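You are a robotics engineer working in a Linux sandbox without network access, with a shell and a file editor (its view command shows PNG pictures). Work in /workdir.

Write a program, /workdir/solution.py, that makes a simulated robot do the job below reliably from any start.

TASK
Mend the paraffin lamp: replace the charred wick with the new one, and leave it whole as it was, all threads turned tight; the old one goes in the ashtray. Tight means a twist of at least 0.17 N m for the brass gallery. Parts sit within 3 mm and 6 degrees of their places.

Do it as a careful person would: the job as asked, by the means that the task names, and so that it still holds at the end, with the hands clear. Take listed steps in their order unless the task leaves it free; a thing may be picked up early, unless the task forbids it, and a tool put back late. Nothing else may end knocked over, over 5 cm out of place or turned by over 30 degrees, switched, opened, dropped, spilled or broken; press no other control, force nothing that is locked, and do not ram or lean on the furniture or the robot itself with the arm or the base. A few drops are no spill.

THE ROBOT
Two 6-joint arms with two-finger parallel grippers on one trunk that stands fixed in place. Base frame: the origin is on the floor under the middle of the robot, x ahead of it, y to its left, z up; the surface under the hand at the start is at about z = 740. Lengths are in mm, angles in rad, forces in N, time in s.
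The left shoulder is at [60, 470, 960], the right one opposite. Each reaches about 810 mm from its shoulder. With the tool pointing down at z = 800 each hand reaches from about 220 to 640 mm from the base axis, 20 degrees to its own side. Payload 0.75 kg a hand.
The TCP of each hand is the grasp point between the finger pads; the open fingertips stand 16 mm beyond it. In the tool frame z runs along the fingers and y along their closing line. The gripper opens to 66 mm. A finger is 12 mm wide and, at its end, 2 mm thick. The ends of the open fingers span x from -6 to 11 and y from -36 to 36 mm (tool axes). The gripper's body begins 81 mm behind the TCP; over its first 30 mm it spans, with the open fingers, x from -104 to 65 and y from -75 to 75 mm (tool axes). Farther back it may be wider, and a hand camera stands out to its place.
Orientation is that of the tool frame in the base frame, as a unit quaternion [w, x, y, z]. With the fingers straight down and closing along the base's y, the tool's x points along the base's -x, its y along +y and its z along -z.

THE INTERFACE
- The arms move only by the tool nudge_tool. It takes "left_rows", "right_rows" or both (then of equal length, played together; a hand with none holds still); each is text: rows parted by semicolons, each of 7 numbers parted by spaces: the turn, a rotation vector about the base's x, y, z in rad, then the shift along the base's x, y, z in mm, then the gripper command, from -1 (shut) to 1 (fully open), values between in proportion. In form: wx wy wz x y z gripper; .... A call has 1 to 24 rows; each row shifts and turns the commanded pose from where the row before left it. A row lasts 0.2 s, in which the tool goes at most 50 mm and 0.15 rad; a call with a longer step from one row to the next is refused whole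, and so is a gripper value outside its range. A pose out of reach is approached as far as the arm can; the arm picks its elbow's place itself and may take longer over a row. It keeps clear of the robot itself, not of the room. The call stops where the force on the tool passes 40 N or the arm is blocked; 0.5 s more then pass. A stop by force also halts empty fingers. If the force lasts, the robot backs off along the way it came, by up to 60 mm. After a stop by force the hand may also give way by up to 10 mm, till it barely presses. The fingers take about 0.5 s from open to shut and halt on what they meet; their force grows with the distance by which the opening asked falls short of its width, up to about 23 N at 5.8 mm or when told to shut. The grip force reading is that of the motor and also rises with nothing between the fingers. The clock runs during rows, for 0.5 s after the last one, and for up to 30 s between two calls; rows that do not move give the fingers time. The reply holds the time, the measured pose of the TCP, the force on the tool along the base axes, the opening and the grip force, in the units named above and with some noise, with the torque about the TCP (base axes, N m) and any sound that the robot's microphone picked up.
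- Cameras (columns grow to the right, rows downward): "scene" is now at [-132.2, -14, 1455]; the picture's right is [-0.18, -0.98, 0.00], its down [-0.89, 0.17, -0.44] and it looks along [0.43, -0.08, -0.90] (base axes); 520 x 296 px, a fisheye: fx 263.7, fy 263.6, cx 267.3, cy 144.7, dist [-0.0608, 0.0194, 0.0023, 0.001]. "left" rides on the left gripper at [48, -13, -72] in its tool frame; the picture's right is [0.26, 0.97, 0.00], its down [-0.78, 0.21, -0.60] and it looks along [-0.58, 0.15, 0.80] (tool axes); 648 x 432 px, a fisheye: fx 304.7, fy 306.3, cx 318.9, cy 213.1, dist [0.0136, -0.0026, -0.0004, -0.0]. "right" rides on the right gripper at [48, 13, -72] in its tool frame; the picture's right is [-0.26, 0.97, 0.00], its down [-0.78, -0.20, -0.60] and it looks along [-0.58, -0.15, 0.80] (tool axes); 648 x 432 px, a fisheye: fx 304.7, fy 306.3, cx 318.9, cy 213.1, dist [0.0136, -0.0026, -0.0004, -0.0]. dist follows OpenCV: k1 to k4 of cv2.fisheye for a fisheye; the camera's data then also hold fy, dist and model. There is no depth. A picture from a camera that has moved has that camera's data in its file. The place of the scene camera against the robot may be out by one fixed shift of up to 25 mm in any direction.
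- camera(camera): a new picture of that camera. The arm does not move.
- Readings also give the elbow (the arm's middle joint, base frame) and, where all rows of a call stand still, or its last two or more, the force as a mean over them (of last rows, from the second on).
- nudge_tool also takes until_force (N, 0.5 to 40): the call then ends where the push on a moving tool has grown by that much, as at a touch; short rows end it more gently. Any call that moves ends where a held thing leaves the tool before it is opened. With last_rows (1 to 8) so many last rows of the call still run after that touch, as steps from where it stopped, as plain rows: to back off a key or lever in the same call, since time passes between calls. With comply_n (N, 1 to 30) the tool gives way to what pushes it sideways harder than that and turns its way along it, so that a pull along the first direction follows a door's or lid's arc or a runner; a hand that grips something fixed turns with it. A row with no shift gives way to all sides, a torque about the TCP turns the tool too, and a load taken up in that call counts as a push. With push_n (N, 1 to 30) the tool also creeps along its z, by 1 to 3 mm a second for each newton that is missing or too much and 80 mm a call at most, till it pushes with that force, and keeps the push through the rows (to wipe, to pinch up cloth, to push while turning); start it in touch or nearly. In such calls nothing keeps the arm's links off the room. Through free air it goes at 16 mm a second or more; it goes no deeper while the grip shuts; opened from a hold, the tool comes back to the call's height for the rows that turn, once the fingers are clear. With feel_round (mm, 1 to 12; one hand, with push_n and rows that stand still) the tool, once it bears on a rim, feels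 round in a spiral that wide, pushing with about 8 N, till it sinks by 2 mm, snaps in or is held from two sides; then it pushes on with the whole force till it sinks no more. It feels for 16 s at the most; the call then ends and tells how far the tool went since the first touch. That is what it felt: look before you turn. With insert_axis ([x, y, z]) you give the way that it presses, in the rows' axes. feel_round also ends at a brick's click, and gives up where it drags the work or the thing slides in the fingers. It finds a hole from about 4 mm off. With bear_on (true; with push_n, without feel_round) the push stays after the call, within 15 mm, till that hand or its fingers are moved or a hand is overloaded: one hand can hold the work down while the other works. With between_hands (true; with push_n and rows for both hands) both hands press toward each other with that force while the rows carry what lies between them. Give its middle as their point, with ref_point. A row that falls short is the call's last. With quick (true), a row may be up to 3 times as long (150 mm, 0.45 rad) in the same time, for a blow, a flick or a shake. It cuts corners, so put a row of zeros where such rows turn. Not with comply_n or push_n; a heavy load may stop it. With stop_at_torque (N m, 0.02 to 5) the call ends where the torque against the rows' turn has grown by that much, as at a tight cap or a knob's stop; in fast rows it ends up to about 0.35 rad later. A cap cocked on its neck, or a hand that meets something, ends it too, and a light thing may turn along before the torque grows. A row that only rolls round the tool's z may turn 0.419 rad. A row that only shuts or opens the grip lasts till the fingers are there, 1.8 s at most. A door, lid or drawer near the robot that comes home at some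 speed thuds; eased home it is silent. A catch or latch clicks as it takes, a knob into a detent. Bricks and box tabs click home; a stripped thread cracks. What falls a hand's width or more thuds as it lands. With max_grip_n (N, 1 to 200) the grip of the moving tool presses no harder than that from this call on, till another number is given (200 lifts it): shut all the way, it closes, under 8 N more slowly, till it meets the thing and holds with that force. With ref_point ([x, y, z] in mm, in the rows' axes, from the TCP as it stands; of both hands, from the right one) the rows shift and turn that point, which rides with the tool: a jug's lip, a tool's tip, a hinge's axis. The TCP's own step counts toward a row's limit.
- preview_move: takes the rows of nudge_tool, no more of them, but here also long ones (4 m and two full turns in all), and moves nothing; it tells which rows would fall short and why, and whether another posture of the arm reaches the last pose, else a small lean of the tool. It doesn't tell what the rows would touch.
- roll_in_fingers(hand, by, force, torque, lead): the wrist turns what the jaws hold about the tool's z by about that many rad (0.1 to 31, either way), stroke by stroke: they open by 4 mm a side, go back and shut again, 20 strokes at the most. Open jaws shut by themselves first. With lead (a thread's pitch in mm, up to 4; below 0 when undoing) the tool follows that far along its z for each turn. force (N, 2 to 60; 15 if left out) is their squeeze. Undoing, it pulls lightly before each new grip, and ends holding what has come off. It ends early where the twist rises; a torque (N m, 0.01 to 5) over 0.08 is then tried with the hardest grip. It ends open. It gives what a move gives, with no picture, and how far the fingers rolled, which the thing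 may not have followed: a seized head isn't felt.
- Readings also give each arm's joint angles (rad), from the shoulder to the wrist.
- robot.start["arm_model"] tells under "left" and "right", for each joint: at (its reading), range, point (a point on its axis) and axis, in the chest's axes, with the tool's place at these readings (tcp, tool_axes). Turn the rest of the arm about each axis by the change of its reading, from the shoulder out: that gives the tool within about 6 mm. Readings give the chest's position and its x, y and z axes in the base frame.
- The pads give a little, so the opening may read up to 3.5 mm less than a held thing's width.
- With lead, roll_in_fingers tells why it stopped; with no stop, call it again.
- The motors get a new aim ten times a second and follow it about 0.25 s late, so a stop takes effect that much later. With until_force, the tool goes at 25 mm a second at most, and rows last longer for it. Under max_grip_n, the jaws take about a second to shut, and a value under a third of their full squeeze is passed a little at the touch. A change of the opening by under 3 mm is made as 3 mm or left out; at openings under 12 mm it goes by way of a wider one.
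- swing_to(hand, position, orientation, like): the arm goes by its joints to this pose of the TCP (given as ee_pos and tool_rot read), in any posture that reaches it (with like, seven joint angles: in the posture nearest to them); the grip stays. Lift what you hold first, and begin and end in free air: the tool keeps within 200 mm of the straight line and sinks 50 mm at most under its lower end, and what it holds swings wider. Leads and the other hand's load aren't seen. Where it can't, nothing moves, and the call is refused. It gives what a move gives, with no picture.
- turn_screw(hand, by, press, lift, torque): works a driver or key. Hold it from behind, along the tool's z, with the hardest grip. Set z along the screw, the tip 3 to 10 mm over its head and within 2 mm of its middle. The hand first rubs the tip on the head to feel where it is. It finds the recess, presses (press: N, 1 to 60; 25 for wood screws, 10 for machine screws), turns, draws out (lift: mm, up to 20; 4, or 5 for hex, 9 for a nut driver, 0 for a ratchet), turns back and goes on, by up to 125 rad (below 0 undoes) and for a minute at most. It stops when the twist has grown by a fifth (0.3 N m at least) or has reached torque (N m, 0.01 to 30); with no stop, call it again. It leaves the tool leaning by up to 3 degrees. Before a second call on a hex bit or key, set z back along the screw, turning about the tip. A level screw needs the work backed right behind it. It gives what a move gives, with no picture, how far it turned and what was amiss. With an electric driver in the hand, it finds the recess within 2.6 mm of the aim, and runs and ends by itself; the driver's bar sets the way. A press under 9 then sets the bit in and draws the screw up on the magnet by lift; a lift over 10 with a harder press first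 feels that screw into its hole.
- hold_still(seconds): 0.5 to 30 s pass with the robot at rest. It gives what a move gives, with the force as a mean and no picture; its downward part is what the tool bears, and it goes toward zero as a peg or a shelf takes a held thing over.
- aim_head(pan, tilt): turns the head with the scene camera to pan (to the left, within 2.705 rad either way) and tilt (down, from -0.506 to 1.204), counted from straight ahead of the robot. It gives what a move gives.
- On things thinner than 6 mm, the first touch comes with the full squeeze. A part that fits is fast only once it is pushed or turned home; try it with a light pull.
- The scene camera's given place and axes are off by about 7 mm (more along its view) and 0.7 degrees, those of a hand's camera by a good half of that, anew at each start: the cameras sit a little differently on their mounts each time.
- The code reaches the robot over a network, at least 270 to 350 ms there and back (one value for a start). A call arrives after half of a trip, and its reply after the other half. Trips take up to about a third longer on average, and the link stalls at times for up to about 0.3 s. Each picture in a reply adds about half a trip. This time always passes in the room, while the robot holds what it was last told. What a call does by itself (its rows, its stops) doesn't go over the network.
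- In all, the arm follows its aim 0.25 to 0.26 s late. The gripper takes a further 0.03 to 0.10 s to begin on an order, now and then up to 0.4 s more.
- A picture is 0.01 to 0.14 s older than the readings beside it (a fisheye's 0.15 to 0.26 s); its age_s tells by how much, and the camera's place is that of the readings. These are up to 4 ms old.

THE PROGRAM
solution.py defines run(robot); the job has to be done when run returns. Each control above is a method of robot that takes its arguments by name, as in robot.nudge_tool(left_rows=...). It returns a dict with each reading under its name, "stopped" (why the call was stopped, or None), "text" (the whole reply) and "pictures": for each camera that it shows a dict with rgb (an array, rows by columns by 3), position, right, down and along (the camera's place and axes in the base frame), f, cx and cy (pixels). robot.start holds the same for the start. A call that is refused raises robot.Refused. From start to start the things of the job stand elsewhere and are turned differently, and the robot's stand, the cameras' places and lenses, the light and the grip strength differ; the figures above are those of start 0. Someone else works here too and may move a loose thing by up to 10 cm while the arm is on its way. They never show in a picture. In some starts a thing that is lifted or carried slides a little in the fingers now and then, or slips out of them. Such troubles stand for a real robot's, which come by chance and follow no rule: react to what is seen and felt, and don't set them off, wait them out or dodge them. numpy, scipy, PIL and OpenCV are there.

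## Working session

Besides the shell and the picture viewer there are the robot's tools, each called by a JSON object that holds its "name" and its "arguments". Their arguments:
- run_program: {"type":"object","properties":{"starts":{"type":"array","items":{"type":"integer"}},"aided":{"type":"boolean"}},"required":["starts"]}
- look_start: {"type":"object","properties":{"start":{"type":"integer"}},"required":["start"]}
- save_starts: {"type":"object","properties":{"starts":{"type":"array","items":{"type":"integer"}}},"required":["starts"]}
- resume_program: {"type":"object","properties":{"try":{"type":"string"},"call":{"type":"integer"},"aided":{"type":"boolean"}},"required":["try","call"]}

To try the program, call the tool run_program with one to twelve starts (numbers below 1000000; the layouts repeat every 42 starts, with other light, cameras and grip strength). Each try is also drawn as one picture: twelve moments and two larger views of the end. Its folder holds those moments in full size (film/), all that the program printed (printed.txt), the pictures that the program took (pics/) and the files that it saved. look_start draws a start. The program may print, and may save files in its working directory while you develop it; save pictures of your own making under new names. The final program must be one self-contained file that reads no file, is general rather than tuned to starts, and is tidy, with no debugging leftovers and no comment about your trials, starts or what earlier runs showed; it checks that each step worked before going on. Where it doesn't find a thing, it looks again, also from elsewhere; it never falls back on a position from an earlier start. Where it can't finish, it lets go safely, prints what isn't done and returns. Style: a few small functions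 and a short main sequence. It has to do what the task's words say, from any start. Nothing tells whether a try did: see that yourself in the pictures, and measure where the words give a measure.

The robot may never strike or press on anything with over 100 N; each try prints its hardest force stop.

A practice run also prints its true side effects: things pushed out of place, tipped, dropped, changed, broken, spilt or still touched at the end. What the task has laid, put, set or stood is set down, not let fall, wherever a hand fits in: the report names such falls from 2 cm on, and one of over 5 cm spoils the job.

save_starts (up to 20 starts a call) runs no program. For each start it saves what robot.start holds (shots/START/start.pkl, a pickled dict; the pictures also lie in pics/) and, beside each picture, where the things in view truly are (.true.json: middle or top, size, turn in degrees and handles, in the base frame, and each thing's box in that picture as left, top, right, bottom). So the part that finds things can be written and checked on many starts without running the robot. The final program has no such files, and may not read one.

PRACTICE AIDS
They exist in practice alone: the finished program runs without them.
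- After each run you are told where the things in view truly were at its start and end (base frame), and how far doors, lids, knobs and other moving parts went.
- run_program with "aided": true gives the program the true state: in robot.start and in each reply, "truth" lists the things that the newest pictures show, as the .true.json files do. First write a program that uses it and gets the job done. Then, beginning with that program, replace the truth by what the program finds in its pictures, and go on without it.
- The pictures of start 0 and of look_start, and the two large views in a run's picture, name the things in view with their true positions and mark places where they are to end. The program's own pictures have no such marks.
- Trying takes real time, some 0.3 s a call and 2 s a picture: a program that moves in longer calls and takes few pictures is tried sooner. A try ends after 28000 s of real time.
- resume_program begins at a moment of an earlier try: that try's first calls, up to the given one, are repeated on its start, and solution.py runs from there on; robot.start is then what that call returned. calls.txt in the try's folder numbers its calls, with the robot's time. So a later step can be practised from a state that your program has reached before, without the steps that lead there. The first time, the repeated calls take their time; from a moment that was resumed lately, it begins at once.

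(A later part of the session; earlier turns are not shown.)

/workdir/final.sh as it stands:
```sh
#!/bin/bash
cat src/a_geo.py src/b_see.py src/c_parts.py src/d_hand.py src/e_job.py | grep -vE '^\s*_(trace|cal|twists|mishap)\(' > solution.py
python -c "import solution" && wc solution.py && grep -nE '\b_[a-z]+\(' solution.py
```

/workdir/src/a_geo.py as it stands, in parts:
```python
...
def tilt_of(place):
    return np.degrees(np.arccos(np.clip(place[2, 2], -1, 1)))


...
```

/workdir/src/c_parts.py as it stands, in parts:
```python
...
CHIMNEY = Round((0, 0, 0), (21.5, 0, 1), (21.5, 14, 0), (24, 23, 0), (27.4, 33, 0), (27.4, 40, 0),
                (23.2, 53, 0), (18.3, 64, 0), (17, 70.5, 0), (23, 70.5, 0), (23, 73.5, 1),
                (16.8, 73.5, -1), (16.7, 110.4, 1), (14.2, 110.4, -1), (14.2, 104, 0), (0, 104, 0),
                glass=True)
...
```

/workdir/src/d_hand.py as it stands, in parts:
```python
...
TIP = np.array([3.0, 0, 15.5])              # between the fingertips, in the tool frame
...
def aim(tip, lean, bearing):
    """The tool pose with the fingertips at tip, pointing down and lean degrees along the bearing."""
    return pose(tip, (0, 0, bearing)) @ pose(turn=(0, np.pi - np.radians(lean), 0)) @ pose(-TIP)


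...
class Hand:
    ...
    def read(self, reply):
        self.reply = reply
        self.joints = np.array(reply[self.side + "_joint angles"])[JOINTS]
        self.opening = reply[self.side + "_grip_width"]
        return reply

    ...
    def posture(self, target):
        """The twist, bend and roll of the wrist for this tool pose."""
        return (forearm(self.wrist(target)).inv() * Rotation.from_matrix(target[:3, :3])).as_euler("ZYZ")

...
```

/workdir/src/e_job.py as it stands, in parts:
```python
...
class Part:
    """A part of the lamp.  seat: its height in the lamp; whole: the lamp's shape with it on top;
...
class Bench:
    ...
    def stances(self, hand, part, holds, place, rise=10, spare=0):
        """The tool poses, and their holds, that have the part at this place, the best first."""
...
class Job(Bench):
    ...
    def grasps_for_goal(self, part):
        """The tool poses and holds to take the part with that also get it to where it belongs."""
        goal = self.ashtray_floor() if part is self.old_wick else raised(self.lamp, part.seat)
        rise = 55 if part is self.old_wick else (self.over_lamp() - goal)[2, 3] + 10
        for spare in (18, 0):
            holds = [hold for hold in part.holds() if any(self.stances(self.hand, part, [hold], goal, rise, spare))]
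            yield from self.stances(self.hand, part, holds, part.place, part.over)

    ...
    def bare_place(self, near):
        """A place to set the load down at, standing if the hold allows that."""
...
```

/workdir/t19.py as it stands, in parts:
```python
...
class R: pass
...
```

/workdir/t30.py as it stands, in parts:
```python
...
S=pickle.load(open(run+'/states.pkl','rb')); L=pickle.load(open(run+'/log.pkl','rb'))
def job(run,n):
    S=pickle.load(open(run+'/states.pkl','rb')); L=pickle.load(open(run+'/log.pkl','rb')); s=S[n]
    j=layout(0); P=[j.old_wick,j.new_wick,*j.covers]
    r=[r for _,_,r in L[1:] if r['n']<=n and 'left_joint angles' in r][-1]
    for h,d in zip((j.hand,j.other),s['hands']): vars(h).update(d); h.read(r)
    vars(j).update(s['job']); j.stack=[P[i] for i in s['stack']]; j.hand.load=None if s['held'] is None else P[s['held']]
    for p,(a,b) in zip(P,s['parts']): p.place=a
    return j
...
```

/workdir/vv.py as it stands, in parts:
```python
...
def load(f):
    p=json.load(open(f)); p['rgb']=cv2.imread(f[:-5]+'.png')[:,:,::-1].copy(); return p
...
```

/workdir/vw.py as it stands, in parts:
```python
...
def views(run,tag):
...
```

```bash
cd /workdir && cat src/b_see.py && cat x7.py && cat t19.py t30.py t50.py
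```

```text
# ---------------------------------------------------------------- seeing

def contrast(change, glass):
    """How strong an edge a change of tones is.  Glass shows by the yellow that it takes away."""
    return 3 * (-change[..., 2]).clip(0) if glass else norm(change, axis=-1)


class View:
    """A fisheye picture, the camera's pose, and the (shape, pose) pairs that block its sight."""

    def __init__(self, picture, camera=None, screens=()):
        axes = [picture[k] for k in ("right", "down", "along")]
        self.camera = frame(picture["position"], axes) if camera is None else camera
        self.screens = [(shape, place) for shape, place in screens if not shape.glass]
        self.focal = np.float32([picture["f"], picture["fy"]])
        self.centre = np.float32([picture["cx"], picture["cy"]])
        self.lens = np.float32([*picture["dist"][::-1], 1])
        self.rgb = np.asarray(picture["rgb"], np.float32)
        red, green, blue = np.moveaxis(16 * np.sqrt(self.rgb + 4), -1, 0)
        tones = [(red + green + blue) / 3, red - green, (red + green - 2 * blue) / 1.7]
        self.tones = cv2.GaussianBlur(np.dstack(tones), (0, 0), 0.8)
        self.size, self.maps = np.array(self.rgb.shape[1::-1]), {}
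        self.heeded = np.ones(self.rgb.shape[:2], np.uint8)

    def image(self, x, y, z):
        """The columns and rows of points in the camera's frame."""
        off = np.sqrt(x * x + y * y) + 1e-9
        angle = np.arctan2(off, z)
        scale = angle * np.polyval(self.lens, angle * angle) / off
        return x * scale * self.focal[0] + self.centre[0], y * scale * self.focal[1] + self.centre[1]

    def project(self, points):
        return np.stack(self.image(*carry(inv(self.camera), points).T), -1)

    def index(self, columns, rows):
        """Where these pixels are in an array of the picture."""
        return tuple(np.clip(v + 0.5, 0, n - 1).astype(int) for v, n in zip((rows, columns), self.rgb.shape))

    def ignore(self, shape, place):
        """Pay no heed to the pixels that show this."""
        pixels = self.project(self.outline(shape, place, 3.0)[0]).astype(np.int32)
        if len(pixels):
            cv2.fillConvexPoly(self.heeded, cv2.convexHull(pixels), 0)
            cv2.polylines(self.heeded, [cv2.convexHull(pixels)], True, 0, 7)

    def shows(self, points):
        """Which points lie in the heeded part of the picture, and behind no screen."""
        pixels = self.project(points)
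        seen = ((pixels > 4) & (pixels < self.size - 5)).all(1) & (self.heeded[self.index(*pixels.T)] > 0)
        seen &= norm(pixels - self.centre, axis=1) < 1.08 * self.focal[0]
        for shape, place in self.screens:
            seen &= ~shape.hides(carry(inv(place), points), (inv(place) @ self.camera)[:3, 3])
        return seen

    def outline(self, shape, place, pixel_pitch):
        """The shape's outline in the base frame: its points, and each a little farther on."""
        eye = (inv(place) @ self.camera)[:3, 3]
        distance = norm(eye - (0, 0, shape.height / 2))
        points, ways = shape.outline(eye, pixel_pitch * distance / self.focal[0])
        return carry(place, points), carry(place, points + 0.1 * ways)

    def normals(self, points, onward):
        pixels = self.project(points)
        way = self.project(onward) - pixels
        return pixels, way[..., ::-1] * (1, -1) / (norm(way, axis=-1, keepdims=True) + 1e-12)

    def edges(self, pixels, normals, window, glass):
        """Offset along the normal and strength of the likeliest edge at each pixel."""
        offsets = np.arange(-2 * window - 1.5, 2 * window + 1.6, 0.5)
        lines = pixels[:, None] + normals[:, None] * offsets[:, None]
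        aside = (normals[:, ::-1] * (1, -1))[:, None]
        tones = sum(cv2.remap(self.tones, (lines + k * aside).astype(np.float32), None,
                              cv2.INTER_LINEAR, borderMode=cv2.BORDER_REPLICATE)
                    for k in (-1.2, 0, 1.2)) / 3
        slope = contrast(tones[:, 2:] - tones[:, :-2], glass)
        low, middle, high = slope[:, :-2], slope[:, 1:-1], slope[:, 2:]
        merit = ((middle >= low) & (middle > high)) * np.sqrt(middle)
        merit *= np.exp(-0.5 * (offsets[2:-2] / window) ** 2)
        best = np.arange(len(pixels)), merit.argmax(1)
        shift = 0.25 * (low - high)[best] / np.minimum((low - 2 * middle + high)[best], -1e-6)
        found = merit[best] > 0
        return offsets[2:-2][best[1]] + found * shift, found * middle[best]

    def edge_maps(self, blur, glass):
        """How much of an edge there is near each pixel, for directions 22.5 degrees apart."""
        if (blur, glass) not in self.maps:
            gx, gy = (cv2.Sobel(self.tones, -1, *d, scale=1 / 8) for d in ((1, 0), (0, 1)))
            angles = np.arange(16 if glass else 8, dtype=np.float32) * np.float32(np.pi / 8)
            slopes = np.array([contrast(gx * np.cos(a) + gy * np.sin(a), glass) for a in angles])
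            slopes = (slopes - np.maximum(np.roll(slopes, 4, 0), np.roll(slopes, -4, 0))).clip(0)
            self.maps[blur, glass] = np.array([
                cv2.GaussianBlur(m, (0, 0), blur) - 0.7 * cv2.blur(m, (int(5 * blur) * 2 + 9,) * 2)
                for m in self.heeded * slopes / (slopes + 5)])
        return self.maps[blur, glass]

    def rate(self, shape, place, shifts, blur):
        """How near to edges the shape's outline lies, at each of these small shifts of its place."""
        maps, (points, onward) = self.edge_maps(blur, shape.glass), self.outline(shape, place, 4.0)
        seen = self.shows(points)
        normals = self.normals(points[seen], onward[seen])[1]
        turns = np.round(np.arctan2(normals[:, 1], normals[:, 0]) * 8 / np.pi).astype(int) % len(maps)
        points, shifts = np.float32(carry(inv(self.camera), points[seen])), np.float32(shifts @ self.camera[:3, :3])
        sums = [maps[(turns, *self.index(*self.image(*map(np.add.outer, some.T, points.T))))].sum(1)
                for some in np.array_split(shifts, 1 + len(shifts) // 150)]
        return np.concatenate(sums) / max(seen.sum(), 0.7 * len(seen), 1)

    def paleness(self, shape, place):
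        """The share of the outline that has less yellow within it than there is round about."""
        points, onward = self.outline(shape, place, 3.0)
        pixels, normals = (values[self.shows(points)] for values in self.normals(points, onward))
        normals *= self.focal[0] / norm((place - self.camera)[:3, 3])
        within, about = (np.divide(*self.tones[self.index(*(pixels + mm * normals).T)].T[::-2]) for mm in (8, -4))
        return np.mean(within < 0.8 * np.median(about))

    def colours(self, points):
        return self.rgb[self.index(*self.project(points).T)]


class Fit:
    """A shape's pose fitted to the edges in one or more views, from a guess with a covariance.
    support is the share of its visible outline that lies on edges; sure: more than chance gives."""

    def __init__(self, views, shape, guess, doubt, window=4.0):
        self.place, prior = guess, inv(doubt)
        for width in np.r_[np.geomspace(window, 1.0, 8), 1.0, 1.0]:
            rows = [self.measure(view, shape, width) for view in views]
            slopes, offsets, strengths = (np.concatenate(column) for column in zip(*rows))
            weights = np.clip(strengths / 8, 0, 1) ** 2 / (1 + (2 * offsets / width) ** 2) ** 2
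            weights /= width ** 2
            self.information = slopes.T @ (slopes * weights[:, None])
            pull = slopes.T @ (weights * offsets) - prior @ step_between(guess, self.place)
            self.place = moved(self.place, np.linalg.solve(self.information + prior, pull))
        self.count = max(len(offsets), 40)
        hits = np.clip((strengths - 2) / 4, 0, 1) * np.exp(-(offsets / (1.4 if shape.glass else 0.9)) ** 2)
        if shape.glass:
            hits *= np.clip((50 - strengths) / 20, 0, 1)        # its edges are never strong
        self.support = hits.sum() / self.count
        self.sure = self.support > 0.28 + 1.6 / np.sqrt(self.count)
        if shape.glass and tilt_of(self.place) > 60 and self.support > 0.25:      # then they are faint
            self.sure = self.count > 90 and views[0].paleness(shape, self.place) > 0.5

    def measure(self, view, shape, width):
        points, onward = view.outline(shape, self.place, 3.0)
        seen = view.shows(points)
        if not seen.any():
            return np.zeros((0, 6)), np.zeros(0), np.zeros(0)
        points = points[seen]
        pixels, normals = view.normals(points, onward[seen])
        slope = np.stack([((view.project(points + 0.01 * axis) - pixels) * normals).sum(1) / 0.01
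                          for axis in np.eye(3)], 1)
        slopes = np.c_[slope, np.cross(points - self.place[:3, 3], slope)]
        return (slopes, *view.edges(pixels, normals, width, shape.glass))


def search(views, shape, guesses, shifts, doubt, blur=1.5, tries=3):
    """Fits from the likeliest of these shifts of the guesses, the best one first."""
    scores = np.zeros((len(guesses), len(shifts)))
    cells = np.unique(np.round(shifts[:, :2] / 40), axis=0, return_inverse=True)[1].ravel()
    for view, cell in product(views, range(cells.max() + 1)):
        near = shifts[cells == cell]
        scores[:, cells == cell] += [view.rate(shape, pose(near.mean(0)) @ guess, near - near.mean(0), blur)
                                     for guess in guesses]
    fits = []
    spacing = 2.5 * blur * norm(guesses[0][:3, 3] - views[0].camera[:3, 3]) / views[0].focal[0]
    for _ in range(tries):
        k, best = np.unravel_index(scores.argmax(), scores.shape)
        fits.append(Fit(views, shape, pose(shifts[best]) @ guesses[k], doubt, 2 * blur))
        scores[k, norm(shifts - shifts[best], axis=1) < spacing] = -np.inf
    return sorted(fits, key=lambda fit: (fit.sure, fit.support), reverse=True)


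def seek(view, shape, place, reach=140):
    """Where the shape stands, at about this place or else within reach of it, or None."""
    for shifts, blur in ((grid(8, 1.2, np.arange(-4, 5, 2)), 2), (grid(reach, 2.5), 2.5)):
        fit = search([view], shape, [place], shifts, spread(3, 2, 1), blur)[0]
        if fit.sure:
            return fit.place
    return None


def seek_askew(view, shape, place, scope=1, sink=9):
    """How the shape sits at about this place, where it may be cocked, or None.  scope widens the
    search; the shape can't be more than sink mm lower."""
    shifts = grid(6 + 3 * scope, 1 + scope / 4, np.arange(1 - sink, 7 + 7 * scope, 2))
    cocked = [place @ pose(turn=turn) for turn in grid(0.25 * scope, 0.1)]
    fits = [fit for guesses, tilt in (([place], 1), (cocked, 2))
            for fit in search([view], shape, guesses, shifts, spread(3, 3, tilt), 2, 3 * scope)
            if fit.sure and fit.place[2, 3] > place[2, 3] - sink]
    return max(fits, key=lambda fit: fit.support).place if fits else None


def scan(view, shape, points, tilt=0):
    """The best fit of the shape at any of these points of the board, standing or lying at this tilt."""
    bearings = np.linspace(0, 2 * np.pi, int(0.6 * shape.height) if tilt else 1, endpoint=False)
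    guesses = [shape.laid(points.mean(0), tilt, bearing) for bearing in bearings]
    doubt, tries = (spread(3, 2, 4), 30) if tilt else (spread(3, 2, 1), 8)
    return search([view], shape, guesses, points - points.mean(0), doubt, 2, tries)[0]


def find_blue(view, near, reach):
    """The middle of the blue ashtray, if it is to be seen within reach of near."""
    line = np.arange(-reach - 60, reach + 61, 3.0)
    points = np.stack(np.meshgrid(line, line, 12), -1).reshape(-1, 3) + near
    red, _, blue = view.colours(points).T
    votes = view.shows(points) * np.where(blue > 1.4 * red + 12, 1.0, -1.0)
    disc = cv2.getStructuringElement(cv2.MORPH_ELLIPSE, (37, 37))
    scores = cv2.filter2D(votes.reshape(len(line), -1), -1, disc / disc.sum(),
                          borderType=cv2.BORDER_CONSTANT)
    return points[scores.argmax()] - (0, 0, 12) if scores.max() > 0.3 else None



# deliberate toppling, for practice only
_att=Job.attempt; _RNG=[None]
def _scatter(j,part,home):
    h=j.hand
    if _RNG[0] is None: _RNG[0]=np.random.default_rng(int(abs(h.offsets[0])*1e7)+globals().get('_SEED',0))
    r=_RNG[0]; j.take(part); S=part.shape
    for _ in range(3000):
        a=r.uniform(0,6.3); b=r.uniform(0,6.3)
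        c=home[:3,3]+r.uniform(40,100)*np.array([np.cos(a),np.sin(a),0]) if S is WICK else j.site+np.array(part.spot)*r.uniform(.2,1)+r.uniform(0,90)*np.array([np.cos(a),np.sin(a),0])
        c[2]=BOARD; u=np.array([np.cos(b),np.sin(b),0]); line=c+np.outer(np.linspace(-.5,.5,7),u*S.height)
        if not j.on_board(line,10).all() or not j.is_clear(line+(0,0,10),S.radius+1): continue
        place=S.laid(c-u*S.height*.35+(0,0,1),35,b)
        if any(j.stances(h,part,[h.hold],place,40)): break
    else: raise SystemExit
    T=j.setting(place); j.travel(raised(T,25)); h.lower(T,beyond=2); h.load=None; h.set_grip(OPEN); h.play([np.zeros(6)]*3); h.rise(j.level())
    print('   [%d] SCATTER %s to %s bearing %.0f'%(_N[0],part.name,c,np.degrees(b))); part.place=home
def attempt(j,step,part):
    if step.__name__=='put_on' and part in (j.new_wick,j.covers[2]):
        home=part.place
        for k in range(2):
            _att(j,lambda p:_scatter(j,p,home),part); _save(j)
            _att(j,step,part); print('   [%d] ROUND OK'%_N[0],part.name)
        if part is not j.new_wick: raise SystemExit
    else: _att(j,step,part)
Job.attempt=attempt
import json,pickle,os,numpy as np,time,sys
for f in ('a_geo','b_see','c_parts','d_hand','e_job'): exec(open(f'src/{f}.py').read())
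np.set_printoptions(precision=0,suppress=True)
class R: pass
X={4:{'wick':(566,103)},18:{'wick':(277,90),'ashtray':(330,-30)},28:{'wick':(516,3)},41:{'ashtray':(330,-30)},27:{'ashtray':(330,-30)}}
def layout(s,dx=0):
    T={}
    for c in ['scene','left','right']:
        for t in json.load(open(f'shots/{s}/pics/000_{c}.true.json'))['things']: T[t['name']]=t.get('centre')
    T.update(X.get(s,{}))
    r=R(); r.start=pickle.load(open(f'shots/{s}/start.pkl','rb')); j=Job(r)
    P=lambda n: np.array([T[n][0]+dx,T[n][1],749.])
    j.site=P('lamp font'); j.set_lamp(pose(j.site)); j.new_wick.place=pose(P('wick')); j.ashtray=P('ashtray'); return j
if __name__=='__main__':
  for s in range(42):
    j=layout(s,float(sys.argv[1]) if len(sys.argv)>1 else 0); out=[]; t0=time.time(); w=j.new_wick.place[:2,3]-j.site[:2]
    def st(p,f,*a):
        try: t=f(*a)
        except Trouble as e: out.append(j.hand.side+' '+p.name[:4]+' FAIL'); return None
        if isinstance(t,tuple): t,j.hand.hold=t; j.hand.load=p
        b=np.arctan2(-t[0,1],t[1,1])-j.hand.bearing(t[:3,3]); l=np.degrees(np.arccos(-t[2,2]))
        if abs(b)>.1 or abs(l-p.leans[0])>1: out.append('%s %.0f/%.1f'%(p.name[:4],l,b))
        return True
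    def swap(): j.hand,j.other=j.other,j.hand
    for p in reversed(j.covers):
        st(p,j.grasp,p); j.stack.remove(p); p.place=None; j.screwed=j.gallery in j.stack; q=j.bare_place(j.site+p.spot); st(p,j.setting,q); p.place=q
        if norm(q[:3,3]-j.site-p.spot)>1: out.append('%s spot %s'%(p.name[:4],q[:2,3]-j.site[:2]))
    p=j.old_wick; st(p,j.grasp,p); j.stack=[]; p.place=None
    if not st(p,j.setting,raised(j.ashtray_floor(),45)) or not st(p,j.setting,j.ashtray_floor()):
        sp=j.bare_place(MIDDLE); out.append(sp[:3,3]); swap(); p.place=sp; st(p,j.grasp,p); p.place=None; st(p,j.setting,j.ashtray_floor()); swap()
    p.place=j.ashtray_floor()
    for p in (j.new_wick,*j.covers):
        if not st(p,j.grasp,p): swap(); st(p,j.grasp,p); p.place=None; st(p,j.setting,j.over_lamp()); swap(); j.stack.append(p); j.set_lamp(j.lamp); continue
        p.place=None; st(p,j.setting,j.over_lamp()); j.stack.append(p); j.set_lamp(j.lamp)
        if p is j.gallery: p.place=raised(p.place,4); j.screwed=True; st(p,j.grasp,p)
    print(s,j.site[:2],w,j.ashtray[:2]-j.site[:2],' '.join(map(str,out)),'%.1fs'%(time.time()-t0))
from t19 import *
np.set_printoptions(precision=2,linewidth=200)
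run='runs/027_start49'
S=pickle.load(open(run+'/states.pkl','rb')); L=pickle.load(open(run+'/log.pkl','rb'))
def job(run,n):
    S=pickle.load(open(run+'/states.pkl','rb')); L=pickle.load(open(run+'/log.pkl','rb')); s=S[n]
    j=layout(0); P=[j.old_wick,j.new_wick,*j.covers]
    r=[r for _,_,r in L[1:] if r['n']<=n and 'left_joint angles' in r][-1]
    for h,d in zip((j.hand,j.other),s['hands']): vars(h).update(d); h.read(r)
    vars(j).update(s['job']); j.stack=[P[i] for i in s['stack']]; j.hand.load=None if s['held'] is None else P[s['held']]
    for p,(a,b) in zip(P,s['parts']): p.place=a
    return j
if __name__=='__main__':
    for n in sorted(S):
        j=job(run,n); h=j.hand; print(n,'cmd-read',step_between(h.chain(h.joints)[0],h.command)*[1,1,1,57,57,57])
    j=job(run,224); h=j.hand
    def play(steps):
        C=h.command
        for s in steps:
            C=moved(C,s); print(s*[1,1,1,57,57,57],'%.1f'%norm(s[:3]),C[:3,3],'%.1f'%norm(h.wrist(C)))
    h.play=play
    T=j.hover(j.new_wick,j.grasp(j.new_wick)[0]); print(T,h.posture(T),h.overreach(T)); h.fly(T,j.level())
from t30 import *
import glob,re
for run in sorted(glob.glob('runs/02[4-9]_start*')+glob.glob('runs/03[0-9]_start*')):
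    try: L=pickle.load(open(run+'/log.pkl','rb'))
    except Exception: continue
    last=-9; 
    for a,k,r in L[1:]:
        if 'out of reach' in r['text']:
            if r['n']-last>12:
                side='left' if 'left hand out' in r['text'] else 'right'
                why=re.search(r'\(row \d+: ([^;]*)',r['text'])
                print(run[5:],r['n'],side,why and why[1],np.array(r[side+'_ee_pos']).round(),np.array(r[side+'_joint angles'])[JOINTS],np.array(r[side+'_elbow']).round())
            last=r['n']
L=pickle.load(open('runs/033_start42/log.pkl','rb'))
for a,k,r in L[1:]:
    if r['n'] in (233,234,235,236): print(r['n'],[l for l in r['text'].split('\n') if not l.startswith(('left_','right_','chest','head'))], r['left_joint angles'],r['left_ee_pos'])
print(L[0][2]['arm_model']['left']['range'],L[0][2]['arm_model']['left']['point'])
```

```bash
cd /workdir && ./final.sh; cat t51.py; cat > t52.py <<'E'
from t30 import *
import glob,re
for run in sorted(glob.glob('runs/033_start*')):
    txt=open(run+'/printed.txt').read()
    print('==',run)
    for l in txt.split('\n'):
        if 'SCATTER chimney' in l or "can't get at" in l or 'ROUND OK chimney' in l: print('  ',l[:130])
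E
python t52.py | awk '!s[$0]++' | head -90
```

```text
 1367  8110 67699 solution.py
from t19 import *
import re
O=pickle.load(open('runs/034_start0/probe.pkl','rb')); h=layout(0).hand; B=[]
for y,z,lean,turn,A,t in O:
    m=re.search(r"row (\d+): ([^;]*); short by (\S+) mm",t)
    if not m or int(m[1])<3 or 'body' not in m[2]: continue
    T=pose((-15*(int(m[1])-2)+float(m[3]),0,0))@A; W=carry(T,WRIST); H=carry(T,hull(66)); k=H[:,0].argmin()
    B.append((y,z,lean,turn,T)); 
    if z!=970 or lean==0 and turn==0: print(y,z,lean,turn,'tip x %.0f'%carry(T,TIP)[0],'W',W,'r %.0f'%norm(W[:2]),'hull',H[k],'r %.0f'%norm(H[:,:2],axis=1).min())
pickle.dump(B,open('bound.pkl','wb'))
== runs/033_start20
   the left hand can't get at [413. 356. 779.]
   the right hand can't get at [413. 356. 779.]
   Stopped, as the right hand can't get at [413. 356. 779.].
== runs/033_start21
   the left hand can't get at [437. 283. 780.]
   the right hand can't get at [437. 283. 780.]
   Stopped, as the right hand can't get at [437. 283. 780.].
== runs/033_start23
   the left hand can't get at [379. 345. 780.]
   the right hand can't get at [379. 345. 780.]
   Stopped, as the right hand can't get at [379. 345. 780.].
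== runs/033_start24
== runs/033_start32
== runs/033_start33
   the left hand can't get at [427. 306. 780.]
   the right hand can't get at [427. 306. 780.]
   Stopped, as the right hand can't get at [427. 306. 780.].
== runs/033_start34
   the left hand can't get at [283. -25. 756.]
   the left hand can't get at [370.  79. 854.]
== runs/033_start36
   the left hand can't get at [418. 322. 779.]
   the right hand can't get at [418. 322. 779.]
   Stopped, as the right hand can't get at [418. 322. 779.].
== runs/033_start39
   the left hand can't get at [468. 131. 853.]
== runs/033_start40
   the right hand can't get at [393. 496. 781.]
   the left hand can't get at [490. 544. 780.]
== runs/033_start42
== runs/033_start55
   the left hand can't get at [520. 296. 781.]
   the right hand can't get at [520. 296. 781.]
   Stopped, as the right hand can't get at [520. 296. 781.].
```

```bash
cd /workdir && cat dev.py; python - <<'E'
import json,glob
for s in (0,5,13,21,23,36):
    for c in ['scene']:
        T=json.load(open(f'shots/{s}/pics/000_{c}.true.json'))['things']
        print(s,[(t['name'],t.get('centre'),t.get('size'),t.get('turn')) for t in T if t['name'] in ('lamp font','leaflet','lamp board') or 'leaf' in t['name']])
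E
```

```text
# ======== development harness ========
import pickle as _pk, time as _time, traceback as _tb, sys as _sys, base64 as _b64
np.set_printoptions(precision=1,suppress=True,linewidth=200)
_LOG=[]; _N=[0]; _SHOTS=[]; _VIEWS=[]; _STATES={}; _TRUTH={}
_RES=_pk.loads(_b64.b64decode(_RESUME)) if '_RESUME' in globals() else None
if _RES: _RES.update(globals().get('_PATCH',{})); _N[0]=_RES['n']
_SKIP=('left_','right_','chest','head','t:','taken','stops so far','left joints allow','right joints allow')
class _Rec:
    def __init__(s,r): s._r=r; s.start=r.start; s.Refused=r.Refused; _LOG.append(('start',{},r.start))
    def __getattr__(s,name):
        def f(**k):
            r=getattr(s._r,name)(**k); _N[0]+=1; _LOG.append((name,k,{**r,'n':_N[0],'pictures':{c:{a:b for a,b in p.items() if a!='rgb'} for c,p in r.get('pictures',{}).items()}}))
            t=r.get('truth')
            if t:
                for x in (t['things'] if isinstance(t,dict) else t):
                    key=(x.get('centre'),x.get('yaw'),x.get('tilt'))
                    if 'centre' in x and x['name'] not in ('lamp board','lamp leaflet') and _TRUTH.get(x['name'])!=key:
                        _TRUTH[x['name']]=key; print('      [%d] truth %s %s yaw %s tilt %s foot %s'%(_N[0],x['name'],*key,x['foot_top_z'][0]))
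            extra=[l for l in r['text'].split('\n') if not l.startswith(_SKIP)]
            if r.get('stopped') or extra: print('   [%d] !! %s stopped=%s %s'%(_N[0],name,r.get('stopped'),extra))
            return r
        return f
def _now(): return [r['t'] for _,_,r in _LOG if 't' in r][-1]
def _name(shape):
    for k,v in globals().items():
        if v is shape: return k
    return type(shape).__name__
def _overlay(view,shape,place,tag,s=2):
    im=cv2.resize(view.rgb.astype(np.uint8),None,fx=s,fy=s,interpolation=cv2.INTER_CUBIC)
    P,_=view.outline(shape,place,3.5); v=view.shows(P); U=view.project(P)
    for u,k in zip(U,v): cv2.circle(im,tuple(np.clip(np.round((u+.5)*s-.5),-999,9999).astype(int)),1,(0,255,255) if k else (255,0,255),-1)
    if len(U):
        a=np.clip(U.min(0)-25,0,view.size-30).astype(int)*s; b=np.clip(U.max(0)+25,30,view.size).astype(int)*s; im=im[a[1]:b[1],a[0]:b[0]]
    if view.size[0]>600: im=im[::-1,::-1]
    k=400/max(im.shape[:2]); im=cv2.resize(im,None,fx=k,fy=k,interpolation=cv2.INTER_AREA if k<1 else cv2.INTER_CUBIC)
    cv2.putText(im,tag,(2,12),0,.45,(0,0,0),3); cv2.putText(im,tag,(2,12),0,.45,(255,255,255),1); _SHOTS.append((tag,cv2.imencode('.jpg',im[:,:,::-1])[1]))
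_search=search
def search(views,shape,guesses,shifts,doubt,*a,**k):
    t=_time.process_time(); F=_search(views,shape,guesses,shifts,doubt,*a,**k); n=_name(shape); f=F[0]; g=guesses[len(guesses)//2]
    other=max([x.support for x in F if norm((x.place-f.place)[:3,3])>2]+[0])
    print('   [%d] fit %s at %s d=%s tilt %.1f sup %.2f/%.2f n %d (%.1fs)'%(_N[0],n,f.place[:3,3],f.place[:3,3]-g[:3,3],tilt_of(f.place),f.support,other,f.count,_time.process_time()-t))
    v=views[-1]; _VIEWS.append(dict(n=_N[0],shape=n,camera=v.camera,screens=[(_name(s),getattr(s,'gap',[0,0])[1]*2,p) for s,p in v.screens],guesses=guesses,nshifts=len(shifts),place=f.place,support=f.support,pic={a:b for a,b in getattr(v,'picture',{}).items() if a!='rgb'}))
    _overlay(v,shape,f.place,'%d %s %.2f'%(_N[0],n,f.support)); return F
_find_blue=find_blue
def find_blue(view,near,reach):
    p=_find_blue(view,near,reach); print('   [%d] blue'%_N[0],p)
    _overlay(view,Round((0,0,0),(50,0,1),(50,18,1),(0,18,0)),pose(near if p is None else p),'%d blue'%_N[0]); return p
def _state(h,tag=''):
    T=h.tool; r=h.reply
    print('   [%d] %s foot %s z %s j6 %.3f w %.1f F %s T %s'%(_N[0],tag,h.foot(T),T[:3,2]*57.3,h.joints[5],h.opening,r[h.side+'_ft_force'],r[h.side+'_torque']))
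def _cal(h,b,n): print('cal',h.side,'off',np.degrees(h.offsets),'mount',b.x[6:12]*[1,1,1,57.3,57.3,57.3],'lamp',b.x[12:],'n',n,'cost %.1f'%b.cost)
_view=Hand.view
def _v(h,p,t):
    v=_view(h,p,t); v.picture=p; return v
Hand.view=_v
def _twists(t,w): print('   twists turned %.1f'%t,' '.join('%.2f'%x for x in w))
def _mishap(j): print('   [%d] MISHAP t=%.0f'%(_N[0],_now())); j.robot.camera(camera='scene'); j.hand.picture()
def _trace(h,e,b): print('      [%d] lower'%_N[0],e,round(b,1),h.reply[h.side+'_ft_force'])
def _parts(j): return [j.old_wick,j.new_wick,*j.covers]
def _save(j):
    h=j.hand; P=_parts(j)
    _STATES[_N[0]]=dict(n=_N[0],step=_STEP[0],hands=[{k:getattr(h,k) for k in ('side','calibrated','offsets','mount','grip','hold','command','zero','points','axes','end')} for h in (j.hand,j.other)],
        job={k:v for k,v in vars(j).items() if isinstance(v,(np.ndarray,int,float))},stack=[P.index(p) for p in j.stack],held=h.load and P.index(h.load),parts=[(p.place,p.leans) for p in P])
    _STATES[_N[0]]=_pk.loads(_pk.dumps(_STATES[_N[0]]))
def _load(j,s):
    P=_parts(j); [(vars(h).update(d),h.read(j.robot.start)) for h,d in zip((j.hand,j.other),s['hands'])]; vars(j).update(s['job']); j.stack=[P[i] for i in s['stack']]; j.hand.load=None if s['held'] is None else P[s['held']]
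    for p,(a,b) in zip(P,s['parts']): p.place=a
    if 'screwed' not in s['job']: j.screwed=j.gallery in j.stack
_STEP=[0]; _DEPTH=[0]
def _step(name):
    f=getattr(Job,name)
    def g(j,*a):
        if _DEPTH[0]: return f(j,*a)
        _STEP[0]+=1
        if _RES and _STEP[0]<_RES['step']: return
        if _RES and _STEP[0]==_RES['step']:
            _load(j,_RES)
            if '_instead' in globals(): _DEPTH[0]=1; _instead(j); _DEPTH[0]=0
        print('== [%d] t=%.0f step %d %s %s'%(_N[0],_now(),_STEP[0],name,a[1].name if a else '')); _save(j); _DEPTH[0]=1
        try: f(j,*a)
        finally: _DEPTH[0]=0
    setattr(Job,name,g)
for _n in ('get_ready','attempt'): _step(_n)
def _after(cls,name,save=False):
    f=getattr(cls,name)
    def g(s,*a,**k):
        if save: _save(s)
        h=getattr(s,'hand',s); was=h.hold; r=f(s,*a,**k); _state(h,name+(' -> %.1f'%r if isinstance(r,float) else ''))
        if name=='sight_load': print('      hold',h.hold[:3,3],h.hold[:3,2]*57.3,'change',(inv(was)@h.hold)[:3,3],'%.1f'%tilt_of(inv(was)@h.hold))
        return r
    g.__name__=name; setattr(cls,name,g)
for _n in ('lower','feel_in'): _after(Hand,_n)
for _n in ('shut_on','travel','sight_load','comes_off'): _after(Job,_n)
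for _n in ('screw_on','put_on','park','throw_away','recover','straddle'): _after(Job,_n,True)
_run=run
def run(robot):
    t0=_time.time(); r=_Rec(robot); out=_sys.stdout; _sys.stdout=open('trace.txt','w')
    if _RES: r.start={**robot.start,**r.hold_still(seconds=.5),'arm_model':robot.start['arm_model']}
    try: _run(r)
    except SystemExit: print('EXIT')
    except Exception: _tb.print_exc(file=_sys.stdout); print('CRASH')
    finally:
        print('real time %.0f cpu %.0f sim %.0f'%(_time.time()-t0,_time.process_time(),_now()))
        _LOG[0]=('start',{},{k:v for k,v in robot.start.items() if k!='pictures'})
        for o,n in ((_LOG,'log'),(_VIEWS,'views'),(_SHOTS,'shots'),(_STATES,'states')): _pk.dump(o,open(n+'.pkl','wb'))
        _sys.stdout.close(); _sys.stdout=out; print(''.join([l for l in open('trace.txt') if l.startswith(('the ','there ','CRASH','EXIT','real','Stopped'))][-8:]))
0 [('lamp font', [420.0, 130.0, 795.0], [120.0, 120.0, 92.0], None), ('lamp board', [400.0, 130.0, 756.0], [800.0, 300.0, 33.0], None)]
5 [('lamp font', [420.0, 130.0, 795.0], [120.0, 120.0, 92.0], None), ('lamp board', [400.0, 130.0, 756.0], [800.0, 300.0, 33.0], None)]
13 [('lamp font', [470.0, 80.0, 795.0], [120.0, 120.0, 92.0], None), ('lamp board', [450.0, 80.0, 756.0], [800.0, 300.0, 33.0], None)]
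21 [('lamp font', [420.0, 130.0, 795.0], [120.0, 120.0, 92.0], None), ('lamp board', [400.0, 130.0, 756.0], [800.0, 300.0, 33.0], None), ('lamp leaflet', [691.0, 146.0, 873.0], [420.0, 193.0, 265.0], None)]
23 [('lamp font', [420.0, 180.0, 795.0], [120.0, 120.0, 92.0], None), ('lamp board', [400.0, 180.0, 756.0], [800.0, 300.0, 33.0], None)]
36 [('lamp font', [470.0, 130.0, 795.0], [120.0, 120.0, 92.0], None), ('lamp board', [450.0, 130.0, 756.0], [800.0, 300.0, 33.0], None)]
```

```bash
cd /workdir && cat > t53.py <<'E'
from t30 import *
import re,collections
for s in (20,21,23,33,36,40,55):
    run=f'runs/033_start{s}'; S=pickle.load(open(run+'/states.pkl','rb'))
    # first state with a lying chimney
    ns=[n for n in sorted(S) if S[n]['parts'][4][0] is not None and tilt_of(S[n]['parts'][4][0])>60]
    txt=open(run+'/trace.txt').read()
    print(s,ns[:8],re.findall(r'\[(\d+)\] SCATTER chimney to (.*)',txt))
    tr=re.findall(r'\[(\d+)\] truth .*chimney (.*)',txt); print('   ',tr[-1])
    fit=re.findall(r'\[(\d+)\] fit CHIMNEY at (.*)',txt); print('   ',fit[-1])
    V=pickle.load(open(run+'/views.pkl','rb')); v=[v for v in V if v['shape']=='CHIMNEY'][-1]; print('   axis',v['place'][:3,2],v['place'][:3,3], 'site',S[max(S)]['job']['site'])
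E
python t53.py | cut -c1-220
```

```text
20 [462, 567, 568, 569, 570, 571, 572, 573] [('452', '[410.2 319.5 749. ] bearing 313'), ('552', '[456.4 339.4 749. ] bearing 339')]
    ('550', '[462.0, 334.0, 774.0] yaw 70.0 tilt 97 foot 736.0')
    ('558', '[412.9 355.7 778.9] d=[-107.2   22.8   -2.5] tilt 96.9 sup 0.54/0.40 n 288 (4.7s)')
   axis [ 0.92 -0.36 -0.12] [412.93 355.72 778.85] site [424.29 129.6  748.56]
21 [690, 691, 692, 693, 694, 695, 696, 697] [('674', '[483.9 289.3 749. ] bearing 347')]
    ('672', '[483.0, 272.0, 774.0] yaw -123.0 tilt 97 foot 733.0')
    ('681', '[436.8 283.5 780.1] d=[-108.    12.1   -1.3] tilt 96.8 sup 0.50/0.42 n 285 (3.8s)')
   axis [ 0.96 -0.24 -0.12] [436.76 283.46 780.12] site [425.91 129.9  748.91]
23 [451, 452, 453, 454, 455, 456, 457, 458] [('435', '[428.7 344.5 749. ] bearing 345')]
    ('433', '[440.0, 329.0, 774.0] yaw -122.0 tilt 97 foot 731.0')
    ('442', '[378.5 344.9 779.7] d=[-106.8   17.5   -1.7] tilt 96.6 sup 0.58/0.43 n 282 (4.9s)')
   axis [ 0.95 -0.31 -0.11] [378.51 344.89 779.67] site [410.99 179.21 748.58]
33 [534, 535, 536, 537, 538, 539, 540, 541] [('519', '[456.4 265.3 749. ] bearing 324')]
    ('517', '[471.0, 276.0, 774.0] yaw -124.0 tilt 97 foot 733.0')
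    ('525', '[427.4 305.7 779.9] d=[-98.7  30.3  -1.5] tilt 96.9 sup 0.64/0.45 n 287 (4.8s)')
   axis [ 0.84 -0.53 -0.12] [427.4  305.65 779.89] site [471.63  80.56 749.38]
36 [505, 604, 605, 606, 607, 608, 609, 610] [('496', '[482.4 246.3 749. ] bearing 181'), ('589', '[459.1 306.4 749. ] bearing 347')]
    ('587', '[475.0, 311.0, 774.0] yaw -123.0 tilt 97 foot 734.0')
    ('595', '[418.1 321.7 778.7] d=[-105.8   11.7   -2.7] tilt 96.9 sup 0.55/0.38 n 284 (3.9s)')
   axis [ 0.97 -0.2  -0.12] [418.14 321.67 778.72] site [466.91 129.79 748.25]
40 [652, 681, 753, 781, 797, 799, 815] [('642', '[487.3 337.4 749. ] bearing 302'), ('738', '[523.  518.8 749. ] bearing 328')]
    ('736', '[537.0, 517.0, 774.0] yaw 65.0 tilt 97 foot 729.0')
    ('843', '[535.3 587.6 782.1] d=[-110.5   26.1    6. ] tilt 95.7 sup 0.45/0.44 n 73 (1.9s)')
   axis [ 0.89 -0.45 -0.1 ] [535.28 587.61 782.08] site [468.9  179.35 748.29]
55 [502, 503, 504, 505, 506, 507, 508, 509] [('486', '[517.5 245.3 749. ] bearing 288')]
    ('484', '[540.0, 244.0, 774.0] yaw -161.0 tilt 97 foot 733.0')
    ('493', '[519.9 295.6 781.4] d=[-72.5  51.5  -0. ] tilt 96.6 sup 0.53/0.48 n 271 (4.4s)')
   axis [ 0.35 -0.93 -0.12] [519.87 295.58 781.39] site [468.76  79.4  748.64]
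```

```bash
cd /workdir && cat > t54.py <<'E'
from t30 import *
import sys
def holds(self,R=105):
        leans, tilt = self.leans, tilt_of(self.place)
        if tilt > 5:
            leans = sorted(range(-R, R+1, 10), key=lambda lean: abs(abs(lean) - tilt / 2) + 25 * (lean < 0))
        return [inv(aim((depth if lean else -TIP[0], 0, self.grasp + abs(depth)), lean, 0))
                for lean, depth in zip(leans, 5 * np.sin(np.radians(leans)))]
Part.holds=holds
lean=lambda H: np.degrees(np.arctan2(-H[0,2],-H[2,2]))
for s,n in ((20,567),(21,690),(23,451),(33,534),(36,604),(40,753),(55,502)):
    j=job(f'runs/033_start{s}',n); p=j.covers[2]
    if j.hand.side!='left': j.hand,j.other=j.other,j.hand
    h=j.hand
    F=list(j.stances(h,p,p.holds(),p.place,p.over))
    print(s,[q.name for q in j.stack],'goal-capable',len(list(j.grasps_for_goal(p))),[ (round(lean(H)),h.posture(T).round(1).tolist()) for T,H in F[:3]])
    if F:
        h.load,h.hold,p.place=p,F[0][1],None
        q=j.bare_place(j.site+BESIDE); p.place=q; h.load=None
        print('    parked',q[:3,3]-j.site,q[:3,2],[round(lean(H)) for T,H in list(j.grasps_for_goal(p))[:3]])
E
python t54.py | cut -c1-220
```

```text
20 ['new wick', 'cone', 'gallery'] goal-capable 0 [(105, [0.1, 0.7, -0.0]), (105, [-0.1, 0.7, 0.1]), (105, [0.1, 0.7, -0.0])]
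    parked [-137.62   50.25   32.4 ] [ 0.68  0.72 -0.13] [55, 55, -45]
21 ['new wick', 'cone', 'gallery'] goal-capable 0 []
23 ['new wick', 'cone', 'gallery'] goal-capable 0 [(95, [-0.1, 0.9, 0.1]), (95, [0.0, 0.9, -0.1]), (105, [-0.1, 0.6, 0.1])]
    parked [-134.19   47.26   32.4 ] [ 0.62  0.77 -0.13] [55, -45, -45]
33 ['new wick', 'cone', 'gallery'] goal-capable 0 [(85, [0.1, 1.3, 0.1]), (85, [0.1, 1.3, 0.1]), (85, [-0.0, 1.3, 0.1])]
    parked [-137.91   50.53   32.4 ] [ 0.69  0.72 -0.13] [55, 55, -45]
36 ['new wick', 'cone', 'gallery'] goal-capable 0 [(85, [-0.0, 1.3, -0.1]), (85, [0.1, 1.3, -0.2]), (85, [-0.0, 1.3, -0.1])]
    parked [-134.58   47.58   32.4 ] [ 0.63  0.77 -0.13] [55, -45, -45]
40 ['new wick', 'cone', 'gallery'] goal-capable 0 [(-95, [0.0, 1.1, -2.6]), (-95, [0.1, 1.0, -2.7]), (-105, [-0.1, 0.8, -2.5])]
    parked [-151.2    45.04   32.4 ] [ 0.57  0.81 -0.13] [-45, -45, -55]
55 ['new wick', 'cone', 'gallery'] goal-capable 0 [(95, [0.1, 1.2, 0.7]), (105, [-0.1, 0.9, 0.8]), (105, [-0.1, 1.0, 0.8])]
    parked [-138.17   50.78   32.4 ] [ 0.69  0.71 -0.13] [55, 55, -45]
```

```bash
cd /workdir && python t51.py | cut -c1-150 | head -100; python t50.py | cut -c1-200 | tail -30
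```

```text
-150 770 25 0 tip x 253 W [218. -69. 967.] r 228 hull [ 157. -118.  845.] r 174
-150 770 45 0 tip x 279 W [219. -12. 925.] r 219 hull [172.  -6. 886.] r 173
-150 770 45 0.8 tip x 291 W [150. -97. 925.] r 179 hull [ 113. -126.  886.] r 150
-50 770 0 0 tip x 242 W [243. -53. 986.] r 249 hull [162. -59. 866.] r 172
-50 770 25 0 tip x 255 W [214.  28. 967.] r 216 hull [158. -25. 845.] r 160
-50 770 45 0 tip x 283 W [214.  83. 925.] r 229 hull [167.  87. 886.] r 176
-50 770 45 0.8 tip x 291 W [147.  -7. 925.] r 147 hull [112. -38. 886.] r 118
-50 770 25 1.2 tip x 274 W [186. -60. 967.] r 195 hull [145. -24. 938.] r 147
-50 770 0 1.5 tip x 223 W [226. -49. 986.] r 231 hull [152. -42. 850.] r 158
-50 770 0 -1.5 tip x 234 W [231. -52. 986.] r 237 hull [104. -42. 866.] r 112
50 770 0 0 tip x 239 W [241.  48. 986.] r 246 hull [162.  25. 866.] r 164
50 770 25 0 tip x 256 W [200. 119. 967.] r 233 hull [146. 122. 938.] r 165
50 770 45 0 tip x 287 W [192. 167. 925.] r 255 hull [146. 161. 886.] r 187
50 770 45 0.8 tip x 291 W [141.  64. 925.] r 155 hull [113.  26. 886.] r 116
50 770 25 1.2 tip x 268 W [184.  23. 967.] r 185 hull [137.  50. 938.] r 146
50 770 0 1.5 tip x 232 W [234.  52. 986.] r 240 hull [161.  43. 870.] r 167
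50 770 0 -1.5 tip x 240 W [238.  48. 986.] r 243 hull [111.  32. 866.] r 115
150 770 0 0 tip x 235 W [237. 148. 986.] r 280 hull [162. 115. 866.] r 199
150 770 25 0 tip x 258 W [194. 211. 967.] r 286 hull [140. 206. 938.] r 212
150 770 45 0 tip x 288 W [179. 253. 925.] r 310 hull [133. 241. 886.] r 232
150 770 45 0.8 tip x 290 W [140. 143. 925.] r 200 hull [113. 182. 886.] r 155
150 770 25 1.2 tip x 261 W [181. 112. 967.] r 213 hull [131. 132. 938.] r 175
150 770 0 1.5 tip x 236 W [238. 152. 986.] r 283 hull [164. 185. 866.] r 214
150 770 0 -1.5 tip x 242 W [240. 148. 986.] r 282 hull [116. 115. 866.] r 163
150 770 -25 0 tip x 216 W [284.  86. 964.] r 297 hull [171. 101. 833.] r 195
250 770 0 0 tip x 230 W [233. 248. 986.] r 340 hull [159. 254. 850.] r 261
250 770 25 0 tip x 267 W [193. 298. 967.] r 355 hull [140. 284. 938.] r 281
250 770 45 0.8 tip x 286 W [140. 216. 925.] r 257 hull [106. 250. 886.] r 212
250 770 25 1.2 tip x 254 W [182. 198. 967.] r 269 hull [129. 209. 938.] r 228
250 770 0 1.5 tip x 240 W [242. 252. 986.] r 350 hull [163. 272. 866.] r 282
250 770 0 -1.5 tip x 244 W [243. 247. 986.] r 346 hull [127. 192. 866.] r 230
250 770 -25 0 tip x 207 W [286. 199. 964.] r 348 hull [169. 233. 868.] r 253
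350 770 0 0 tip x 221 W [224. 349. 986.] r 415 hull [151. 338. 850.] r 335
350 770 45 0.8 tip x 285 W [150. 283. 925.] r 321 hull [110. 308. 886.] r 278
350 770 25 1.2 tip x 257 W [199. 283. 967.] r 346 hull [145. 281. 938.] r 308
350 770 0 1.5 tip x 243 W [244. 353. 986.] r 429 hull [163. 353. 866.] r 359
350 770 0 -1.5 tip x 241 W [240. 347. 986.] r 422 hull [140. 267. 866.] r 301
350 770 -25 0 tip x 197 W [285. 319. 964.] r 428 hull [164. 325. 868.] r 331
350 870 0 0 tip x 132 W [ 135.  349. 1086.] r 374 hull [ 62. 338. 950.] r 299
350 870 25 0 tip x 155 W [  72.  379. 1067.] r 386 hull [  24.  354. 1038.] r 307
350 870 45 0.8 tip x 164 W [  29.  283. 1025.] r 285 hull [-11. 308. 986.] r 238
350 870 25 1.2 tip x 141 W [  83.  283. 1067.] r 295 hull [  29.  281. 1038.] r 246
350 870 0 1.5 tip x 131 W [ 132.  353. 1086.] r 377 hull [ 51. 353. 966.] r 311
350 870 0 -1.5 tip x 109 W [ 108.  347. 1086.] r 364 hull [  8. 267. 966.] r 259
350 870 -25 0 tip x 130 W [ 218.  319. 1064.] r 386 hull [ 97. 325. 968.] r 299
033_start21 282 left the arm would meet the robot's body [193. 132. 851.] [1.17 0.27 1.95 0.06 0.98 0.01] [ 114.  343. 1233.]
033_start21 324 left the arm would meet the robot's body [ 263. -152.  817.] [ 1.41  0.95  1.03 -0.79  0.76  1.28] [ 106.  195. 1085.]
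033_start24 139 left the arm would meet the robot's body [196.  40. 852.] [ 1.28  0.46  1.63 -0.04  1.02  0.04] [ 113.  290. 1202.]
033_start24 211 left the arm would meet the robot's body [276.  36. 829.] [ 1.31  0.46  1.93 -1.15  0.55 -1.2 ] [ 109.  290. 1203.]
033_start24 238 left the arm would meet the robot's body [275.  36. 825.] [ 1.3   0.46  1.93 -1.12  0.53 -1.25] [ 110.  289. 1201.]
033_start24 264 left the arm would meet the robot's body [275.  36. 824.] [ 1.29  0.46  1.92 -1.08  0.53 -1.3 ] [ 111.  289. 1201.]
033_start24 290 left the arm would meet the robot's body [274.  36. 822.] [ 1.29  0.47  1.93 -1.09  0.52 -1.28] [ 111.  289. 1201.]
033_start24 316 left the arm would meet the robot's body [274.  37. 826.] [ 1.3   0.46  1.94 -1.12  0.53 -1.24] [ 109.  291. 1203.]
033_start24 342 left the arm would meet the robot's body [274.  36. 825.] [ 1.3   0.46  1.94 -1.13  0.53 -1.23] [ 110.  290. 1202.]
033_start24 368 left the arm would meet the robot's body [274.  37. 827.] [ 1.3   0.46  1.94 -1.13  0.54 -1.23] [ 109.  290. 1203.]
033_start24 395 left the arm would meet the robot's body [275.  37. 826.] [ 1.3   0.46  1.94 -1.13  0.53 -1.24] [ 110.  291. 1203.]
033_start24 422 left the arm would meet the robot's body [274.  36. 827.] [ 1.31  0.46  1.94 -1.15  0.54 -1.22] [ 109.  291. 1203.]
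033_start24 449 left the arm would meet the robot's body [275.  36. 825.] [ 1.3   0.46  1.93 -1.12  0.53 -1.24] [ 110.  290. 1202.]
033_start39 647 left joint 5 at its end (1 is at the shoulder) [ 514.  360. 1000.] [ 0.4   0.82  0.62 -0.47  2.19  1.67] [ 300.  370. 1121.]
033_start42 204 left the arm would meet the robot's body [312.  38. 804.] [ 1.15  0.5   1.98 -1.59  0.26 -1.23] [ 141.  291. 1194.]
033_start42 315 left the arm would meet the robot's body [192. 157. 854.] [ 1.2   0.14  2.13 -0.07  0.82 -0.01] [  97.  375. 1248.]
033_start42 342 left the arm would meet the robot's body [317.  33. 815.] [ 1.17  0.5   1.9  -1.18  0.37 -1.44] [ 137.  289. 1194.]
033_start42 368 left the arm would meet the robot's body [316.  31. 813.] [ 1.17  0.51  1.89 -1.14  0.36 -1.48] [ 138.  287. 1192.]
033_start42 394 left the arm would meet the robot's body [314.  30. 813.] [ 1.17  0.51  1.9  -1.15  0.36 -1.47] [ 137.  288. 1193.]
033_start42 420 left the arm would meet the robot's body [314.  30. 813.] [ 1.18  0.51  1.9  -1.15  0.36 -1.45] [ 137.  287. 1193.]
033_start42 446 left the arm would meet the robot's body [316.  28. 812.] [ 1.17  0.52  1.89 -1.14  0.36 -1.48] [ 138.  286. 1191.]
033_start42 468 left the arm would meet the robot's body [316.  29. 811.] [ 1.18  0.52  1.87 -1.09  0.38 -1.51] [ 137.  284. 1190.]
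033_start42 494 left the arm would meet the robot's body [314.  32. 811.] [ 1.17  0.51  1.89 -1.1   0.37 -1.51] [ 137.  287. 1192.]
033_start42 520 left the arm would meet the robot's body [316.  31. 813.] [ 1.17  0.51  1.9  -1.17  0.36 -1.45] [ 137.  288. 1193.]
033_start42 546 left the arm would meet the robot's body [317.  29. 810.] [ 1.17  0.52  1.88 -1.11  0.36 -1.51] [ 139.  285. 1190.]
233 ['t: 409.9', "left joints allow a turn about the tool's z of: [2.094, 0.0]"] [1.147, 0.6, 0.0, 1.986, -1.93, 0.272, -0.885] [309.1, 40.0, 765.8]
234 ['t: 410.9', "left hand out of reach, approached as far as the arm can: row 1 (row 1: the arm would meet the robot's body; short by 6.0 mm and 0.0 rad)", "left joints allow a turn about the tool's
235 ['t: 412.4', "left hand out of reach, approached as far as the arm can: row 1 (row 1: the arm would meet the robot's body; short by 17.0 mm and 0.017 rad)", "left joints allow a turn about the too
236 ['t: 413.4', "left hand out of reach, approached as far as the arm can: row 1 (row 1: the arm would meet the robot's body; short by 2.0 mm and 0.105 rad)", "left joints allow a turn about the tool
[[-3.05433, 3.05433], [-1.81514, 1.22173], [0.0, 0.0], [0.03491, 3.10669], [-3.05433, 3.05433], [-1.8326, 2.19911], [-3.05433, 3.05433]] [[60.0, 470.0, -48.0], [60.0, 470.0, 0.0], [60.0, 470.0, 0.0], 
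```

```bash
cd /workdir && cat > t55.py <<'E'
from t19 import *
np.set_printoptions(precision=1,linewidth=200)
B=[b for b in pickle.load(open('bound.pkl','rb')) if b[1]==770]
T=np.array([b[4] for b in B])
def res(v):
    c=(T[:,:3,:3]@v[:3])+T[:,:3,3]
    return np.hypot((c[:,0]-v[3]).clip(0),(c[:,2]-v[4]).clip(0))-v[5]
rng=np.random.default_rng(0); R=[]
for k in range(60):
    f=least_squares(res,[0,0,-rng.uniform(0,200),rng.uniform(100,200),rng.uniform(700,850),rng.uniform(30,120)],loss='soft_l1',f_scale=3); R.append((f.cost,f.x))
R.sort(key=lambda r:r[0])
for c,x in R[:40:8]: print('%.0f'%c,x)
print(res(R[0][1]))
O=pickle.load(open('runs/034_start0/probe.pkl','rb')); print(len(O)); print(O[5][5][:600])
E
python t55.py; cat x9.py | head -40
```

```text
0 [     3.      -1.6     15.5    292.1 -16401.4  17171.4]
0 [     3.       0.4     15.5    291.5 -23162.6  23932.6]
0 [    3.     -4.9    15.5   291.2 -8120.8  8890.8]
0 [    3.      0.4    15.5   291.1 -5069.6  5839.6]
0 [    3.    -10.4    15.5   291.4 -4769.8  5539.8]
[-0. -0. -0. -0. -0. -0. -0. -0. -0. -0. -0. -0. -0. -0. -0. -0. -0. -0. -0. -0. -0. -0. -0. -0.  0. -0. -0. -0. -0. -0. -0.  0. -0. -0. -0. -0. -0.  0.]
144
left hand would fall short: row 2, 3, 4, 5, 6, 7, 8, 9, 10, 11, 12, 13, 14, 15, 16, 17, 18, 19, 20, 21, 22 (row 2: joint 2 at its end (1 is at the shoulder); short by 99.0 mm and 0.244 rad; no clear posture reaches the last pose from here)

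def _ti(s,m):
    Exception.__init__(s,m)
    if 'stuck' in m or 'to be found' in m: print(m); raise SystemExit
Trouble.__init__=_ti
```

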